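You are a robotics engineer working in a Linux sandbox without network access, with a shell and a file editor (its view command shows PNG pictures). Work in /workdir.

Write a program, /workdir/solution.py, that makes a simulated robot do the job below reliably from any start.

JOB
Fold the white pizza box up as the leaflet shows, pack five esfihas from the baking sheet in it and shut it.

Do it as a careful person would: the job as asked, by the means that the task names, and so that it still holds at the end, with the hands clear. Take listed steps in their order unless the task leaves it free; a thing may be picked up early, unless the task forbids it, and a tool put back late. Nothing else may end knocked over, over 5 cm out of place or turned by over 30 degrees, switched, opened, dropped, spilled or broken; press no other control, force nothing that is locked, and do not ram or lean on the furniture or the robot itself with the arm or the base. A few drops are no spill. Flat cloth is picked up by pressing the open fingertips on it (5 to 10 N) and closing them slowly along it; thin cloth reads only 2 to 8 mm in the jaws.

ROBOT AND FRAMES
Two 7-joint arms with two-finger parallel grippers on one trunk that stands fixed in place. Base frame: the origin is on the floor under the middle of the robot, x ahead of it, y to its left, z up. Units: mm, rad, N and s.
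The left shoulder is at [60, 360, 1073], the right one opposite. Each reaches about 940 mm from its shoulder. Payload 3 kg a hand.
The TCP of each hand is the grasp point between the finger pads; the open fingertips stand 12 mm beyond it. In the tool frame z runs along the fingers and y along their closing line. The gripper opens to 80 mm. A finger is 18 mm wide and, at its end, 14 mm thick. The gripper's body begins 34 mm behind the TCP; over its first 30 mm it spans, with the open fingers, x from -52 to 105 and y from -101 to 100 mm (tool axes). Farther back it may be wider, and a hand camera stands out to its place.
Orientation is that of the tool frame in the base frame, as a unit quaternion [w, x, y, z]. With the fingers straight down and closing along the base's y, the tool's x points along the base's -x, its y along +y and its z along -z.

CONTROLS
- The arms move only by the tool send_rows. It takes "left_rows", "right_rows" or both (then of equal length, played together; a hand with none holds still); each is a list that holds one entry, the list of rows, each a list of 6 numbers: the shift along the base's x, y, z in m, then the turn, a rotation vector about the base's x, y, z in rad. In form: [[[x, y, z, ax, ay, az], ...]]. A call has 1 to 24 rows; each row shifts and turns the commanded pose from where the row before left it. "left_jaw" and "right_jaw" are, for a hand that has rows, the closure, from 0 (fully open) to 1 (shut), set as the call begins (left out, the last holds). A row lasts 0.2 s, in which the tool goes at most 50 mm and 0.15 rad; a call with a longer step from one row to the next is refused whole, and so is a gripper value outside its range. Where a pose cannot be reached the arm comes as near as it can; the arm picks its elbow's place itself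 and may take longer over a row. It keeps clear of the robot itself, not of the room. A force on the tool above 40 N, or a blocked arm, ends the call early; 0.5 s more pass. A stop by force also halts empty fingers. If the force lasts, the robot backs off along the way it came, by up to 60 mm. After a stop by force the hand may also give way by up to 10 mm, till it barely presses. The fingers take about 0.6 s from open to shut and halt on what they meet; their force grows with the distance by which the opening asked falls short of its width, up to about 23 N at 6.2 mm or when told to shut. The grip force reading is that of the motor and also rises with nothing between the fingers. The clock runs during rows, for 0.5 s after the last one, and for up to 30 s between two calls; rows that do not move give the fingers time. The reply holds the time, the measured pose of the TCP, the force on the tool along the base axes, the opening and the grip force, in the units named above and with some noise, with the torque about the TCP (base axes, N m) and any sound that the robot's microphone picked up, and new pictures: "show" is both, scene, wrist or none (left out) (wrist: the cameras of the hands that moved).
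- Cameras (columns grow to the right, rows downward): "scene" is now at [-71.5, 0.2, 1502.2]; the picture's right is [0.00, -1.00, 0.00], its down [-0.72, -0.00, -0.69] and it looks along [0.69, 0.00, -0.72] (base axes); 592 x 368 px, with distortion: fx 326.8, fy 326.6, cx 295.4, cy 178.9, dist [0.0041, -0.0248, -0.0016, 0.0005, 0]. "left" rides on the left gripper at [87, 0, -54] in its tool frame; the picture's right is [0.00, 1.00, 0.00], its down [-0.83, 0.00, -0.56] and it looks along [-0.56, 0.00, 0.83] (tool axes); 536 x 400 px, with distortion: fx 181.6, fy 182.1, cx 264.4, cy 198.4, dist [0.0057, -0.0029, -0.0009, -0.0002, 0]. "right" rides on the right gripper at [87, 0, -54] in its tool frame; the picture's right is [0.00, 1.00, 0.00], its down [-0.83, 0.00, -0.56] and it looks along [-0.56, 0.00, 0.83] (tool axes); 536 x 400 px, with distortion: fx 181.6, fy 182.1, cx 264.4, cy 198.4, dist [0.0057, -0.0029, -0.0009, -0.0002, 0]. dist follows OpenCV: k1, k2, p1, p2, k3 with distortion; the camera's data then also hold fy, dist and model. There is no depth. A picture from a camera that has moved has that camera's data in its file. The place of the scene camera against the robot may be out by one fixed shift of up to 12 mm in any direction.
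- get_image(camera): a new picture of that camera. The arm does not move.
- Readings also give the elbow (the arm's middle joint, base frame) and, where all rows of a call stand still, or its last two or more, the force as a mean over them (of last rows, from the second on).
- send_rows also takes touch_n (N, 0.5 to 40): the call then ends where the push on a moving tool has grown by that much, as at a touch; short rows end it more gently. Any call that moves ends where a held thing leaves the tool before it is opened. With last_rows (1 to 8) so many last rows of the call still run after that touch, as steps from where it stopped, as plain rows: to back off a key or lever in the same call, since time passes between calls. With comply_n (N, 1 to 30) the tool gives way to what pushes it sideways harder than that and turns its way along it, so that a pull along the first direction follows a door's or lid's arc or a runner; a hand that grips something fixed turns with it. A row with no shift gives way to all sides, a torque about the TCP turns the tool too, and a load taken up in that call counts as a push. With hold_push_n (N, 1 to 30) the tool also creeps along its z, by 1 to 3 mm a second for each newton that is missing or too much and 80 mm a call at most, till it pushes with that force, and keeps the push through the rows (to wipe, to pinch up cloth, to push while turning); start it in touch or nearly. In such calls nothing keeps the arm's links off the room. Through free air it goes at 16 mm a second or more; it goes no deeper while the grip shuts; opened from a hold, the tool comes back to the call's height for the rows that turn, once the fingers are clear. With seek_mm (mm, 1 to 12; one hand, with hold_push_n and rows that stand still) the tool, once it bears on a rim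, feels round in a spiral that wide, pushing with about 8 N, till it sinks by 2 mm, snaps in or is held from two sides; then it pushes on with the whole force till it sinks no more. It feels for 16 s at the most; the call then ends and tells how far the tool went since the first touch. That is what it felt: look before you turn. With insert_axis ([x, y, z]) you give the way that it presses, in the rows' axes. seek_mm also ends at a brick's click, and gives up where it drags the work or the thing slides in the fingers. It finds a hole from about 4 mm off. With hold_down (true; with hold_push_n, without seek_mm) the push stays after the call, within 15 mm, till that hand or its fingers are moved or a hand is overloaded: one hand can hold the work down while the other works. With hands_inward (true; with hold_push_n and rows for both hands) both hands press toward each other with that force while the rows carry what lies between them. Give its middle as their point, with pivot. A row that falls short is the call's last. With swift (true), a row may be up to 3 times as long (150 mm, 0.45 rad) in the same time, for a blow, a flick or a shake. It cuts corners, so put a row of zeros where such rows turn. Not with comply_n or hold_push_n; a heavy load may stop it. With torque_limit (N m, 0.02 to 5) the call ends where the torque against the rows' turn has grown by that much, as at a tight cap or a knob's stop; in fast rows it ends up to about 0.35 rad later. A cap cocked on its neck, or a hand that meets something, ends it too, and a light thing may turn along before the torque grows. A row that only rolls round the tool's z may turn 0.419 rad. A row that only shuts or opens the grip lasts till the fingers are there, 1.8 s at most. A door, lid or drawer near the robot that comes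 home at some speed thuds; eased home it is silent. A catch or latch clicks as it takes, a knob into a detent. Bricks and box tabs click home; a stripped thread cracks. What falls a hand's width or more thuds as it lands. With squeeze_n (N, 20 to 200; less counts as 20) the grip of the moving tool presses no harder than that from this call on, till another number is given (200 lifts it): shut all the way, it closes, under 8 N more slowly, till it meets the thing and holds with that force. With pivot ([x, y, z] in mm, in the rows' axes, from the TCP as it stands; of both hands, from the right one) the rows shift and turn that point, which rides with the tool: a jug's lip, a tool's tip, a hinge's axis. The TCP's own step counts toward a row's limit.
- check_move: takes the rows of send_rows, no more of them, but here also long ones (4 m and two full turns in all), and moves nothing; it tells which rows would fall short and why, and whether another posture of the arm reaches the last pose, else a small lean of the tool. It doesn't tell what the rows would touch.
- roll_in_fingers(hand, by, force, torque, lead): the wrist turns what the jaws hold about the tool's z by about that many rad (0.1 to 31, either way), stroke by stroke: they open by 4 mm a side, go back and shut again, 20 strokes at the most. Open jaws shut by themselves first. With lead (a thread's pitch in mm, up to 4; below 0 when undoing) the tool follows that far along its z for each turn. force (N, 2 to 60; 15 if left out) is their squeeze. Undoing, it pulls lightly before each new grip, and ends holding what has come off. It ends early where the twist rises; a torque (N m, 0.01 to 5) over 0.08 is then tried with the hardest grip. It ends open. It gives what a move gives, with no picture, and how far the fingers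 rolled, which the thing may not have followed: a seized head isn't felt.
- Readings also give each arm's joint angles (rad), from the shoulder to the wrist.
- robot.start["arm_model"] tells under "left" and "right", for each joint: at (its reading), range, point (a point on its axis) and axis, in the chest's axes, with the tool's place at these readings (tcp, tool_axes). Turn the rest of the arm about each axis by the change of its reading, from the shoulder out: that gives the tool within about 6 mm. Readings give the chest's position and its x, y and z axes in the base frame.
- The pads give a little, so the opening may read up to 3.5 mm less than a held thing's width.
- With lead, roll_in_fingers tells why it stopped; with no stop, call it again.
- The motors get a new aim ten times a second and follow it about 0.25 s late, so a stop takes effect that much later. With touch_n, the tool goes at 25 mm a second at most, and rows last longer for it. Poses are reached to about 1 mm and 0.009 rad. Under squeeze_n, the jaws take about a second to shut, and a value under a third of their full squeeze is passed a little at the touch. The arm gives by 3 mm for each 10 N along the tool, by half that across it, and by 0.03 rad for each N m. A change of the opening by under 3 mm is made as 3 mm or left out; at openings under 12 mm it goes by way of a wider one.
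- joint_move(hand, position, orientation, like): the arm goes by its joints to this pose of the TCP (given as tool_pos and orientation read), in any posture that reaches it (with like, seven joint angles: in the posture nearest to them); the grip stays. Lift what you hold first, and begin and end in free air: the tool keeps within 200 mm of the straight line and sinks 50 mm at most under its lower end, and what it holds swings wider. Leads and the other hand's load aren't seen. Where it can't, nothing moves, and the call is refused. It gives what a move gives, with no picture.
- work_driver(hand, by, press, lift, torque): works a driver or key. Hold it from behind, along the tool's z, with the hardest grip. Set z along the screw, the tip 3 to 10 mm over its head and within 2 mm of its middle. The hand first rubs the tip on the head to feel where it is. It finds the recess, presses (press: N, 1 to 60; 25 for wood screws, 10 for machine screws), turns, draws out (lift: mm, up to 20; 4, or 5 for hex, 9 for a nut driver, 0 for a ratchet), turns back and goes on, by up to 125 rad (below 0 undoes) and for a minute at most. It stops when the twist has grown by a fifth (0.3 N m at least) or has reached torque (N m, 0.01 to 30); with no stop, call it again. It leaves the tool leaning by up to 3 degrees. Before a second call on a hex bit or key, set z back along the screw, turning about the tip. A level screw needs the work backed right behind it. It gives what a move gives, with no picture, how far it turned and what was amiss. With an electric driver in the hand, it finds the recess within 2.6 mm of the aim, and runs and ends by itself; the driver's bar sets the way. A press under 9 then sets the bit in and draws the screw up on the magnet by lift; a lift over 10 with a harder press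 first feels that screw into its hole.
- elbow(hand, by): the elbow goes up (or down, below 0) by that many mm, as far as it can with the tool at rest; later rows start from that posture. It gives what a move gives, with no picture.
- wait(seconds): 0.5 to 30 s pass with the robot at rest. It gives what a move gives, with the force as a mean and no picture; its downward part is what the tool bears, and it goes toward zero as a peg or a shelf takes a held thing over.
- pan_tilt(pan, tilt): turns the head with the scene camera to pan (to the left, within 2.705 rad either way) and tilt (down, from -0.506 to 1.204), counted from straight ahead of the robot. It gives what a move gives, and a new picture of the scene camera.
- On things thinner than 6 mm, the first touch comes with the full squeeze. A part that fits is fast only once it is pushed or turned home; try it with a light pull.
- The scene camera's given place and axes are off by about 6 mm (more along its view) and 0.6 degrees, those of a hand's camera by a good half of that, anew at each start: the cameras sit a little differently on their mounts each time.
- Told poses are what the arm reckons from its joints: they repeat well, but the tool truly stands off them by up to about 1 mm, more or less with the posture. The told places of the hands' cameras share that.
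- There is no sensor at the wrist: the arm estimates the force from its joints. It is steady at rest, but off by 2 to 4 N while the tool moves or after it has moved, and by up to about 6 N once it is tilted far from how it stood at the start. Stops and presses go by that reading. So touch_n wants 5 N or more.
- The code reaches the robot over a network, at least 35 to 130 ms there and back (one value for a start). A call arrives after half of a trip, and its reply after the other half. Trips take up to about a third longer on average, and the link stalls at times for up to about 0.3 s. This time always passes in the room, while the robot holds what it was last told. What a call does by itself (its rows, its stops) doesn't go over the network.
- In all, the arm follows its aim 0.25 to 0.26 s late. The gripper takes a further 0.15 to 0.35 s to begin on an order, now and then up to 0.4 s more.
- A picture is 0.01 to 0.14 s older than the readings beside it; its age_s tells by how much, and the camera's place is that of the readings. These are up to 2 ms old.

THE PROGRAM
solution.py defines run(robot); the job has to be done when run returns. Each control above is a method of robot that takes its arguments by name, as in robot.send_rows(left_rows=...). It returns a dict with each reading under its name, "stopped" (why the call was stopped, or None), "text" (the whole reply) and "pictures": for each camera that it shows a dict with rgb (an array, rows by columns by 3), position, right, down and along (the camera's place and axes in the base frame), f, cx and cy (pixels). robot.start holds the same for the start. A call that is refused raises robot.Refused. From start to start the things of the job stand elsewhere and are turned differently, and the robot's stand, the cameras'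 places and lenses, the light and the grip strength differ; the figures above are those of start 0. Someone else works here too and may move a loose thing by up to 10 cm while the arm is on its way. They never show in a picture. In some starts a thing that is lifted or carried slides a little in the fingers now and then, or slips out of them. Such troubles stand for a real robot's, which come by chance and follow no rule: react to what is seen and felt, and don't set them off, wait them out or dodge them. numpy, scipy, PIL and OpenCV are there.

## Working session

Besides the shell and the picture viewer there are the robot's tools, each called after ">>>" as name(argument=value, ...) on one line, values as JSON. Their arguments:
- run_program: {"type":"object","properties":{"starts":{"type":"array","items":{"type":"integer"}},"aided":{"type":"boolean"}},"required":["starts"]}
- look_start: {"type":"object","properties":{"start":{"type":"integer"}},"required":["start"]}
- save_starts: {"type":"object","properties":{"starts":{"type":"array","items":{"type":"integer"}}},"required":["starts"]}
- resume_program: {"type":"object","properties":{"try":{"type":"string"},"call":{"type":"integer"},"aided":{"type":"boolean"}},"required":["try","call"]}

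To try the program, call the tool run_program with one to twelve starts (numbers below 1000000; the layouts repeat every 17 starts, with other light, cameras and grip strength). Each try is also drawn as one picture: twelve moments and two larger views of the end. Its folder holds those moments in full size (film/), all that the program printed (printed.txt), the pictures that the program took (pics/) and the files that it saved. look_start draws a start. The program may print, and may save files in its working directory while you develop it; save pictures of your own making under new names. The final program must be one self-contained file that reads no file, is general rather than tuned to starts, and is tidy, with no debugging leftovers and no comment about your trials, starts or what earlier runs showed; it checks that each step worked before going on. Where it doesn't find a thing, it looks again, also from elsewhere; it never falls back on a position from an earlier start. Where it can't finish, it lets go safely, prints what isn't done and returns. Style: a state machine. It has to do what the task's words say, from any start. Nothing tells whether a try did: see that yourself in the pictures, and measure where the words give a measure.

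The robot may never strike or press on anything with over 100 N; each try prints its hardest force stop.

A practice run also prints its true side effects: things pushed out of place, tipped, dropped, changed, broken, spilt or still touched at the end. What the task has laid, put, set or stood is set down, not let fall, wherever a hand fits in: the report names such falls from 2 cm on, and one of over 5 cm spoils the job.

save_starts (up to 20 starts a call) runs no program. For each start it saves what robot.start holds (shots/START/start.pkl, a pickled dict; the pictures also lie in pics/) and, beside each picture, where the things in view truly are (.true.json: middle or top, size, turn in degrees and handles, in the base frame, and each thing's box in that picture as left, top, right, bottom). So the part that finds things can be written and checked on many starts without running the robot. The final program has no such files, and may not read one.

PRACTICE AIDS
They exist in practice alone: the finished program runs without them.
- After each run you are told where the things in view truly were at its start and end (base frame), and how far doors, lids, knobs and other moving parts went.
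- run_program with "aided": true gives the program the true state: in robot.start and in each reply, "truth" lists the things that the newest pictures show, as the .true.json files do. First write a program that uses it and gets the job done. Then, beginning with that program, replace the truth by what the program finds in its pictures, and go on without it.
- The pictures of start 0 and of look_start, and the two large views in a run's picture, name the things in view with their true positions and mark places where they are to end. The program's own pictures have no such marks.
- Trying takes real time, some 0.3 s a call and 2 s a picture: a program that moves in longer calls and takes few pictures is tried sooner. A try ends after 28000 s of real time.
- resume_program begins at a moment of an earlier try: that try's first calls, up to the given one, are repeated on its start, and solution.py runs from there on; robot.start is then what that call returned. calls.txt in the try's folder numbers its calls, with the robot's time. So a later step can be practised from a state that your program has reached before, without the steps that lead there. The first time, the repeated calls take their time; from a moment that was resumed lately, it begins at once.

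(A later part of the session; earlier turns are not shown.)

```bash
cd /workdir; ls; wc -l src/*.py; cat build.sh xp.sh
```

```text
__pycache__
build.sh
dry.py
e.py
ed.py
ik.py
lib.py
lib2.py
mk.sh
mont.py
ov.py
pics
runs
shots
solution.py
src
src_ctx6
src_ctx8
src_ctx9
start0
steps.py
steps2.py
steps2_064.py
t1.py
t2.py
t3.py
t4.py
t5.py
t6.py
t7.py
t8.py
tmp
tv.py
vis.py
xp.sh
   95 src/a_geom.py
  148 src/b_model.py
  382 src/c_vision.py
  195 src/d_arms.py
 1008 src/e_job.py
  102 src/z_dev.py
 1930 total
#!/bin/bash
# ./build.sh final | ./build.sh dev [STOP|-] [state.pkl]
cd /workdir; cat src/[a-e]_*.py > solution.py
if [ "$1" = dev ]; then cat src/z_dev.py >> solution.py
python3 - "$2" "$3" >> solution.py <<'P'
import sys
print('STOP=%r'%sys.argv[1]); print('RESUME=%r'%(open(sys.argv[2],'rb').read() if sys.argv[2] else None))
P
fi; python3 -c "import ast;ast.parse(open('/workdir/solution.py').read())" && wc -l solution.py
#!/bin/bash
# experiment build: ./xp.sh file.py  (parts a-e + harness + experiment's run)
cd /workdir; cat src/[a-e]_*.py src/z_dev.py > solution.py; echo "STOP='-'; RESUME=None" >> solution.py; cat $1 >> solution.py; python3 -c "import ast;ast.parse(open('/workdir/solution.py').read())" && wc -l solution.py
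```

```bash
cd /workdir; sed -n 1,520p src/e_job.py
```

```text
# ---------------------------------------------------------------------------------------------
# Poses of the hands on the box

SIDE = {RIGHT: 'near', LEFT: 'far'}
AXIS = CARD / 2
HEEL = {hand: vec(0, 100 * sign, -43) for hand, sign in SIGN.items()}
HEEL_SINK = 2.9


def heel_on(box, hand, height):
    """A hand that leans out so far that the heel of its body bears on the flat blank."""
    spot = (-50, -135) if hand == RIGHT else (-45, 310)
    return box.tip((*spot, height), hand_down(180, lean_y=38 * SIGN[hand]), HEEL[hand])


def side_grip(box, hand, angle, depth):
    """A hand on its side wall, which stands at that angle; the fingertips `depth` from the crease."""
    sign = SIGN[hand]
    return box.tip((sign * (HALF_X + depth * cosd(angle)), 0, AXIS + depth * sind(angle)),
                   hand_down(90 * sign, sign * (90 - angle)))


def side_finger(box, hand, inward, up):
    """Shut fingers outside their side wall, their inner edge so far in and up from the crease."""
    sign = SIGN[hand]
    return box.tip((sign * (HALF_X + 9 - inward), -35, AXIS + up), hand_down(90 - 90 * sign))


def front_grip(box, height=15):
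    """The right hand astride the double front wall."""
    return box.tip((-57, -98.3, height), hand_down(180))


def pitched(box, angle):
    return box.turned((0, -103, 0), X, angle)


def behind(radius, angle):
    """A point at that distance and elevation from the back wall's crease."""
    return vec(0, HALF_Y + radius * cosd(angle), AXIS + radius * sind(angle))


def backhand(box, point):
    """The open left hand, leaning back, with the back of its front finger at the point."""
    return box.tip(point, hand_down(180, lean_y=48), (0, -FULL_GAP / 2 - FINGER, 12))


def flap_grip(box, lid_angle, angle, back=0):
    """The left hand on the flap, with the lid at one elevation and the flap at another."""
    point = behind(WALL + LID_LENGTH, lid_angle) + (14 + back) * vec(0, cosd(angle), sind(angle))
    return box.tip(point, hand_down(180, lean_y=90 - angle))


def wing_grip(lid, sign, angle, back=0):
    """The left hand on a wing that stands at that angle; `lid` is the frame of the flat blank's lid."""
    out = vec(sign * cosd(angle), 0, sind(angle))
    z_axis, x_axis = -cosd(20) * out - sind(20) * Y, cosd(20) * Y - sind(20) * out
    return lid.tip(vec(sign * LID_HALF, 253, AXIS) + 14 * out - back * z_axis,
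                   np.c_[x_axis, np.cross(z_axis, x_axis), z_axis])


def shoehorn(box, y, z, lean):
    """The right hand before the box, the foremost corner of its fingertips at y, the lowest at z."""
    return box.tip((0, y - 6 * cosd(lean) - 3 + 3 * sind(lean), z + 6 * sind(lean) + 3 - 3 * cosd(lean)),
                   hand_down(270, lean_y=-lean))


def astride_lid(box, lean):
    """The open left hand with one finger behind the back wall and the other on the lid."""
    return box.tip((0, 104, 28), hand_down(180, lean_y=lean), (0, FULL_GAP / 2, 12))


# ---------------------------------------------------------------------------------------------
# The job

ESFIHAS = 5
USUAL_TABLE = 740
BLANK = edge_points([(-138, -151), (-91, -191), (91, -191), (138, -151), (138, 367), (-138, 367)], 10)[0]
TRAY = edge_points([(-115, -135), (115, -135), (115, 110), (-115, 110)], 10)[0]
WALLS = edge_points(rectangle(HALF_X, HALF_Y), 10)[0]
MOUNT_DOUBTS = {(camera, i): size * (6 if i < 3 else 0.6) for i in range(6)
                for camera, size in (('scene', 1), (LEFT, 0.55), (RIGHT, 0.55))}
LOCKED = {'front wall': 89, 'wall top': 81, 'inner wall': 99, 'near side': 88, 'far side': 88,
          'near front ear': 90, 'far front ear': 90}
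SPOTS = [(44, 46), (-44, 46), (0, 2), (44, -42), (-44, -42)]

# For each state: what is still to do there, and the creases that it may have left half bent.
LID = ('back wall', 'lid')
STEPS = {
    'survey': ('finding the things', ()),
    'overhang': ('the sides', ()),
    'calibrate': ('the sides', ()),
    'near_side': ('the sides', ('near side',)),
    'tidy_towel': ('putting the towel back', ('near side',)),
    'far_side': ('the far side', ('near side', 'far side')),
    'far_ears': ('the ears', ('far side', 'near side', 'far front ear', 'far back ear')),
    'near_ears': ('the near ears', ('far side', 'near side', 'near front ear', 'near back ear')),
    'front_wall': ('the front wall', ('far side', 'near side', 'front wall')),
    'roll_over': ('the wall top', ('far side', 'near side', 'front wall')),
    'lock_tabs': ('the tabs', ('far side', 'near side', 'front wall')),
    'back_wall': ('the back wall', LID),
    'far_wing': ('the wings', (*LID, 'far wing')),
    'near_wing': ('the near wing', (*LID, 'near wing')),
    'flap': ('the flap', (*LID, 'flap')),
    'iron_far_wing': ('the wings', LID),
    'iron_near_wing': ('the near wing', LID),
    'raise_lid': ('the back wall', LID),
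    'pack': ('the packing', ()),
    'shut_lid': ('the shutting', LID),
}
MOST_VISITS = {'overhang': 14, 'calibrate': 8, 'pack': 20, 'regroup': 24}


class Job:
    """A state machine: each state does one step, checks it, and returns the next state."""

    def __init__(self, robot):
        self.arms = Arms(robot)
        self.box = {'x': 650, 'y': 200, 'z': USUAL_TABLE, 'yaw': 0, 'pitch': 0, 'roll': 0,
                    **dict.fromkeys(CREASES, 0)}
        self.table = USUAL_TABLE
        self.edge = self.sheet = self.towel = self.first_look = self.views = None
        self.calibrated, self.locked, self.packed = False, {}, 0
        self.holder, self.pressing, self.rest = None, False, {}
        self.visits, self.step = Counter(), None

    def run(self, state='survey'):
        while state != 'done':
            self.visits[state] += 1
            if state != 'regroup':
                self.step = state
            if self.visits[state] > MOST_VISITS.get(state, 5):
                self.back_off()
                print(f'Not done: {STEPS[self.step][0]}, and all that comes after.')
                return
            try:
                state = getattr(self, state)()
            except Setback as setback:
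                print(f'{state}: {setback}')
                self.back_off()
                state = 'survey' if state == 'survey' else 'regroup'

    # ----- Seeing

    @property
    def frame(self):
        return Frame.level(self.box['x'], self.box['y'], self.table, self.box['yaw'])

    def expect(self, frame=None, angles=None):
        """Notes where the box and its panels ought to be by now."""
        if frame is not None:
            self.box.update(x=frame.origin[0], y=frame.origin[1], z=frame.origin[2], yaw=frame.yaw,
                            pitch=0, roll=0)
        self.box.update(angles or {})

    def look(self, *creases, doubts=PLACE, reach=130, or_else=None):
        """Finds the box anew, and measures those creases. Tells how far off it was expected.

        `or_else` gives other angles that the panels may well have.
        """
        views = self.arms.views(*[hand for hand in SHOULDER if hand != self.holder])
        free = [name for name in BIG_PANELS if name not in self.locked]
        doubts = {**{name: 6 for name in free if self.box[name] > 3}, **doubts}

        def better(box, guess, reach, swing):
            return max(box, search_box(guess, views, reach, swing, doubts),
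                       key=lambda fit: merit(fit, views))

        box = search_box(self.box, views, 16, 5, doubts)
        if or_else:
            box = better(box, {**self.box, **or_else}, 16, 5)
        if agreement(box, views) < 0.45:
            views += self.arms.views('scene')
        if agreement(box, views) < 0.45 or not self.holder:
            box = better(box, self.box, reach, reach / 4)
        for name in creases:
            box = scan_crease(box, views, name)
        if creases:
            doubts.update({name: 6 for name in creases if name in BIG_PANELS})
            box = fit_box(box, views, doubts, reach=2.5)
        self.views = views
        if agreement(box, views) < 0.33:
            raise Setback('the box is not seen where it should be')
        before, self.box = self.frame, box
        return self.frame.apart(before, TRAY)

    def require(self, name, low, high=125):
        if not low <= self.box[name] <= high:
            raise Setback(f'the {name} stands at {self.box[name]:.0f} degrees')

    def hover(self, hand, point, heading, lean_x=0, lean_y=0):
        """Takes a free hand to, or near, a place over the box from which its camera can look on."""
        goal = self.frame.tip(point, hand_down(heading, lean_x, lean_y))
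        if goal.apart(self.arms.pose(hand), 100 * np.eye(3)) > 10:
            with suppress(Shortfall):
                self.arms.travel({hand: goal}, self.table + point[2], {hand: FULL_GAP})

    def watch_far(self):
        self.hover(LEFT, (90, -30, 160), 0, lean_x=10)

    def watch_front(self):
        self.hover(RIGHT, (-65, -50, 150), 180, lean_x=-10)

    def watch_lid(self):
        self.hover(LEFT, (20, 190, 260), 180, lean_x=15)

    def view_table(self, dx=0, dy=0):
        self.arms.travel({hand: Frame((550 + dx, y + dy, self.table + 320), hand_down(180, 12))
                          for hand, y in ((LEFT, 300), (RIGHT, -120))}, self.table + 250,
                         dict.fromkeys(SHOULDER, FULL_GAP))
        return self.arms.views('scene', LEFT, RIGHT)

    def find_esfihas(self, views, box):
        x = self.edge.origin[0]
        return find_esfihas(views, box, self.table + SHEET_FLOOR,
                            np.arange(x - 12, x + 480, 3.0), np.arange(-480, 480, 3.0))

    def map_table(self, views, box):
        """Finds the table's edge, the baking sheet, and the towel if that lies on the blank."""
        self.edge = find_table_edge(views, box, self.table)
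        esfihas = self.find_esfihas(views, box)
        if len(esfihas) < ESFIHAS:
            return False
        self.sheet = find_sheet(views, self.table, np.median(esfihas, axis=0))
        checks = find_checks(views[1], self.sheet)
        middle = BOX.frames(box)['base'].sub((0, 88, 0))
        touches = np.sum(beyond(checks, middle, (138, 279)) < 20) > 10 + 0.05 * len(checks)
        self.towel = checks.mean(axis=0) if touches else None
        return True

    def free_place(self, x, yaw, outline, lowest, start=None):
        """The place at that x, from y = lowest on, to which the box can go without meeting the sheet."""
        def room(frame):
            return beyond(frame.world(outline), self.sheet, SHEET_HALF).min()

        for y in np.arange(lowest, lowest + 200, 5):
            goal = Frame.level(x, y, self.table, yaw + self.edge.yaw)
            way = [start.towards(goal, share) for share in np.linspace(0.1, 1, 10)] if start else []
            if room(goal) >= 18 and all(room(frame) >= min(18, room(start) - 1) for frame in way):
                break
        return goal

    def from_edge(self, distance):
        return self.edge.world((distance, 220 - self.edge.origin[1], 0))[0]

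    def work_place(self):
        """Where both hands reach all round the front of the blank."""
        return self.free_place(max(538, self.from_edge(110)), 45, BLANK, 220, self.frame)

    def home_place(self, yaw=0, further=0):
        """Where the left hand reaches all round the lid."""
        return self.free_place(max(560, self.from_edge(125)) + further, yaw, TRAY, 200)

    # ----- Holding

    def take_side(self, hand, y, height):
        """Grips a side wall that has been folded up, and draws it upright."""
        box, sign, upright = self.frame, SIGN[hand], hand_down(90 * SIGN[hand])
        self.arms.travel({hand: box.tip((112 * sign, y, 90), upright)}, self.table + 100, {hand: 52})
        self.arms.go(hand, box.tip((112 * sign, y, height + 6.5), upright))
        self.arms.go(hand, box.tip((HALF_X * sign, y, height), upright))
        self.close_on(hand)

    def close_on(self, hand, thinnest=1.5, thickest=12):
        """Shuts the hand on card, which may at first lie aslant between the pads."""
        self.arms.shut(hand)
        self.check_grip(hand, thinnest, thickest)

    def check_grip(self, hand, thinnest=1.5, thickest=7):
        if not thinnest <= self.arms.gap(hand) <= thickest:
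            raise Setback(f'the {hand} hand does not hold the card')

    def press(self, hand):
        """The hand presses the box on the table by the wall that it grips, and goes on doing so."""
        self.arms.shift(hand, -3 * Z, step=4)
        self.arms.stay(hand, 6, hold_push_n=20, hold_down=True)
        self.holder, self.pressing = hand, True

    def ease(self):
        """Ends the holding hand's press."""
        if self.pressing:
            self.arms.shift(self.holder, 12 * Z)
            self.arms.sync(self.holder)
            self.pressing = False

    def let_go(self, hand, gap=40, away=None):
        """Opens the hand and takes it away, straight back unless another way is given."""
        if hand == self.holder:
            self.holder, pressing, self.pressing = None, self.pressing, False
            if pressing:
                self.arms.shift(hand, 8 * Z)
        self.arms.open(hand, gap)
        self.arms.withdraw(hand, 65, away)

    def back_off(self):
        """Sets down what is held, lets go of it, and draws back the hands that are down low."""
        arms = self.arms
        rest = {hand: poses for hand, poses in self.rest.items() if arms.holds(hand)}
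        if rest:
            with suppress(Setback):
                arms.move(rest, step=20, twist=5)
        for hand in sorted(SHOULDER, key=lambda hand: hand == self.holder):
            with suppress(Setback):
                if hand == self.holder or 1.5 < arms.gap(hand) < 55:
                    self.let_go(hand, max(40, arms.gap(hand) + 8))
                elif arms.fingertips(hand)[2] < self.table + 140:
                    arms.withdraw(hand, 65)
        self.holder, self.pressing, self.rest = None, False, {}

    def hold_near(self):
        if self.holder != RIGHT:
            self.take_side(RIGHT, 0, 18)
            self.holder = RIGHT

    def hold_far(self):
        if self.holder != LEFT:
            other = self.holder
            self.take_side(LEFT, 55, 5.5)
            self.press(LEFT)
            self.expect(angles={'far side': 88})
            if other:
                self.let_go(other, away=self.frame.axes @ vec(-45, -10, 50))
                self.expect(angles={'near side': 53})

    def hold_front(self):
        if self.holder != RIGHT:
            self.arms.travel({RIGHT: front_grip(self.frame, 75)}, self.table + 90, {RIGHT: 34})
            self.arms.go(RIGHT, front_grip(self.frame), step=20)
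            self.close_on(RIGHT, 6, 12)
            if self.holder:
                self.let_go(self.holder)
            self.holder = RIGHT

    def slide_to(self, goal):
        """Slides the tray there by its front wall."""
        self.hold_front()
        self.watch_lid()
        self.ease()
        way = [self.frame.towards(goal, share).shifted(2 * Z) for share in (0, 0.33, 0.66, 1)]
        self.arms.go(RIGHT, *[front_grip(frame) for frame in way], front_grip(goal), step=20)
        self.check_grip(RIGHT, 6, 12)
        self.expect(goal)

    def hold_at(self, goal):
        """Holds the tray down at that place, and sees how its lid stands there."""
        if self.holder != RIGHT or self.frame.apart(goal, WALLS) > 15:
            self.slide_to(goal)
            self.press(RIGHT)
            self.watch_lid()
            self.look(*LID)

    def turn_to_work(self):
        """Slides the blank to the work place by its near side."""
        self.hold_near()
        start, goal = self.frame, self.work_place()
        self.arms.go(RIGHT, *[side_grip(start.towards(goal, share).shifted(z * Z), RIGHT, 78, 17)
                              for share, z in ((0, 2), (0.5, 2), (1, 2), (1, 0.5))],
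                     step=15, twist=5)
        self.expect(goal, {'near side': 78})
        self.watch_far()
        self.look('far side')

    # ----- States

    def regroup(self):
        """After a setback: finds the box and measures its creases, then takes the step up again."""
        shift = 70 * turn(Z, 130 * self.visits['regroup']) @ X
        x, y = np.clip(self.frame.origin[:2], (500, 120), (620, 330)) + shift[:2] * (0.4, 1)
        with suppress(Shortfall):
            self.arms.travel({LEFT: Frame((x, y + 210, self.table + 290), hand_down(180, 10, 12)),
                              RIGHT: Frame((x, y - 220, self.table + 230), hand_down(200, 0, -12))},
                             self.table + 200, dict.fromkeys(SHOULDER, FULL_GAP))
        self.box.update(z=self.table, pitch=0, roll=0)
        self.look(*STEPS[self.step][1], reach=200)
        if self.step in ('near_side', 'far_side'):
            if self.box['near side'] < 35:
                return 'overhang'
            return 'tidy_towel' if self.box['far side'] < 35 else 'far_ears'
        if self.step == 'lock_tabs' and self.arms.clicks >= 2 and self.box['front wall'] > 78:
            self.locked = LOCKED
            self.expect(angles=LOCKED)
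            return 'back_wall'
        if self.step in ('near_ears', 'front_wall', 'roll_over', 'lock_tabs'):
            if self.frame.apart(self.work_place(), WALLS) > 25:
                self.turn_to_work()
        return 'roll_over' if self.step == 'lock_tabs' else self.step

    def survey(self):
        """Finds the blank, the table's edge and the esfihas."""
        for shift in ((0, 0), (-60, 120), (60, -100)):
            views = self.view_table(*shift)
            box = search_box(self.box, views[:1], 270, 90, PLACE)
            box = fit_box(box, views, {**PLACE, **MOUNT_DOUBTS}, reach=8)
            if agreement(box, views) > 0.45:
                self.box = box
                if self.map_table(views, box):
                    self.first_look = views, dict(box)
                    return 'overhang'
            self.arms.mounts.clear()
        raise Setback('the blank and the esfihas were not all found')

    def overhang(self):
        """Drags the blank till its near side juts out over the table's edge."""
        arms, box = self.arms, self.frame
        goal = self.free_place(self.from_edge(90), 0, BLANK, 220, box)
        off = goal.local(box.origin)
        if (self.calibrated and -14 < off[0] < 7 and -12 < off[1] < 30
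                and abs(wrapped(box.yaw - goal.yaw)) < 8):
            return 'near_side'

        def heels(frames, heights):
            return {hand: [heel_on(frame, hand, heights[hand]) for frame in frames]
                    for hand in SHOULDER}

        def felt(hand):
            return arms.pose(hand).world(HEEL[hand])[2]

        arms.travel({hand: heel_on(box, hand, 100) for hand in SHOULDER}, self.table + 130,
                    dict.fromkeys(SHOULDER, 0))
        if self.look() > 25:
            return 'overhang'
        box = self.frame
        arms.move(heels([box], dict.fromkeys(SHOULDER, 25)))
        arms.sync(*SHOULDER)
        wanted = {hand: arms.force(hand)[2] + 7 for hand in SHOULDER}
        if arms.go(RIGHT, heel_on(box, RIGHT, -15), step=4, touch_n=6):
            raise Setback('the table was not felt')
        heights = dict.fromkeys(SHOULDER, felt(RIGHT) - self.table - 2)
        for _ in range(5):
            arms.move(heels([box], heights), step=6)
            missing = {hand: wanted[hand] - arms.force(hand)[2] for hand in SHOULDER}
            if max(map(abs, missing.values())) < 2:
                break
            heights = {hand: heights[hand] - np.clip(missing[hand] / 3, -3, 3) for hand in SHOULDER}
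        table = np.mean([felt(hand) for hand in SHOULDER]) - HEEL_SINK - CARD
        overshoot = min(0.4, 4 / goal.apart(box, BLANK))
        way = [box.towards(goal, share) for share in np.linspace(0, 1 + overshoot, 5)]
        creeping = self.towel is not None and not self.calibrated
        arms.move(heels(way[1:], heights), step=0.5 if creeping else 7)
        arms.move({hand: [heel_on(way[-1], hand, z) for z in (20, 100)] for hand in SHOULDER})
        self.table = table
        self.expect(Frame.level(*goal.origin[:2], table, goal.yaw))
        return 'calibrate'

    def calibrate(self):
        """Looks at the flat blank from several sides, to learn how the cameras sit on their mounts."""
        views = []
        for swing in (0, 180, 90)[2 * self.calibrated:]:
            box = Frame(self.frame.origin, np.eye(3))
            x = 50 * cosd(swing)
            self.arms.travel({LEFT: box.tip((x, 190, 210), hand_down(180 - swing, 0, 10)),
                              RIGHT: box.tip((x, -110, 190), hand_down(180 + swing, 0, -10))},
                             self.table + 150, dict.fromkeys(SHOULDER, FULL_GAP))
            self.look()
            views += self.views[:2]
        if not self.calibrated:
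            views += self.arms.views('scene')
            self.box = fit_box(self.box, views, {**PLACE, **MOUNT_DOUBTS}, reach=6)
            self.views = views
            if agreement(self.box, views) < 0.55:
                raise Setback('the pictures of the blank do not agree')
            self.map_table(*self.first_look)
            self.calibrated = True
        return 'overhang'

    def near_side(self):
        """Step 2, first half: grips the side that juts out and folds it up."""
        arms = self.arms
        arms.go(RIGHT, side_grip(self.frame, RIGHT, 60, 112), side_grip(self.frame, RIGHT, 35, 67),
                gap=72)
        arms.sync(RIGHT)
        if self.look() > 8:
            arms.go(RIGHT, side_grip(self.frame, RIGHT, 70, 170))
            return 'overhang'
        arms.go(RIGHT, side_grip(self.frame, RIGHT, 35, 12), step=25)
        self.close_on(RIGHT)
        self.holder = RIGHT
        back = self.frame.sub((25, 0, 0))
        for angles in ((50, 75, 42), (80, 108), (80, 55)):
            arms.go(RIGHT, *[side_grip(back.shifted(3 * Z), RIGHT, angle, 17) for angle in angles],
                    step=20, twist=7)
        self.check_grip(RIGHT)
        self.expect(back, {'near side': 55})
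        return 'tidy_towel'

    def tidy_towel(self):
        """If the towel has come along with the blank, draws it off and back to its place."""
        arms = self.arms
        if self.towel is None:
            return 'far_side'
        self.hold_near()
        for _ in range(3):
            arms.travel({LEFT: Frame((600, 330, self.table + 290), hand_down(180, 8))},
                        self.table + 200, {LEFT: FULL_GAP})
            checks = find_checks(*arms.views(LEFT), self.sheet)
            if len(checks) < 20 or np.linalg.norm(self.towel - checks.mean(axis=0)) < 25:
                break
            start, end = (Frame((x, y, self.table + 24), hand_down(0, -30))
                          for x, y, _ in (checks.mean(axis=0), self.towel))
            away = unit((start.origin - arms.pose(RIGHT).origin) * (1, 1, 0))
            pull = away * np.clip((end.origin - start.origin) @ away, 0, 120)
            arms.travel({LEFT: start.shifted(80 * Z)}, self.table + 150, {LEFT: 70})
            arms.go(LEFT, start, step=15)
            arms.shut(LEFT)
            arms.go(LEFT, start.shifted(15 * Z), start.shifted(15 * Z + pull), step=10)
            arms.go(LEFT, end.shifted(15 * Z), end.shifted(5 * Z), step=12)
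            arms.open(LEFT, 70)
            arms.shift(LEFT, vec(-20, 0, 100), step=25)
        self.towel = None
        self.look()
        return 'far_side'

    def far_side(self):
        """Step 2, second half: lifts the blank by its near side, so that the far one can be gripped."""
        arms = self.arms
        self.hold_near()
        work = self.free_place(max(538, self.from_edge(92)), 24, BLANK, 220)
        lifted, air = self.frame.shifted(80 * Z), work.shifted(80 * Z)
        self.rest = {RIGHT: [side_grip(work.shifted(2 * Z), RIGHT, 52, 17)]}
```

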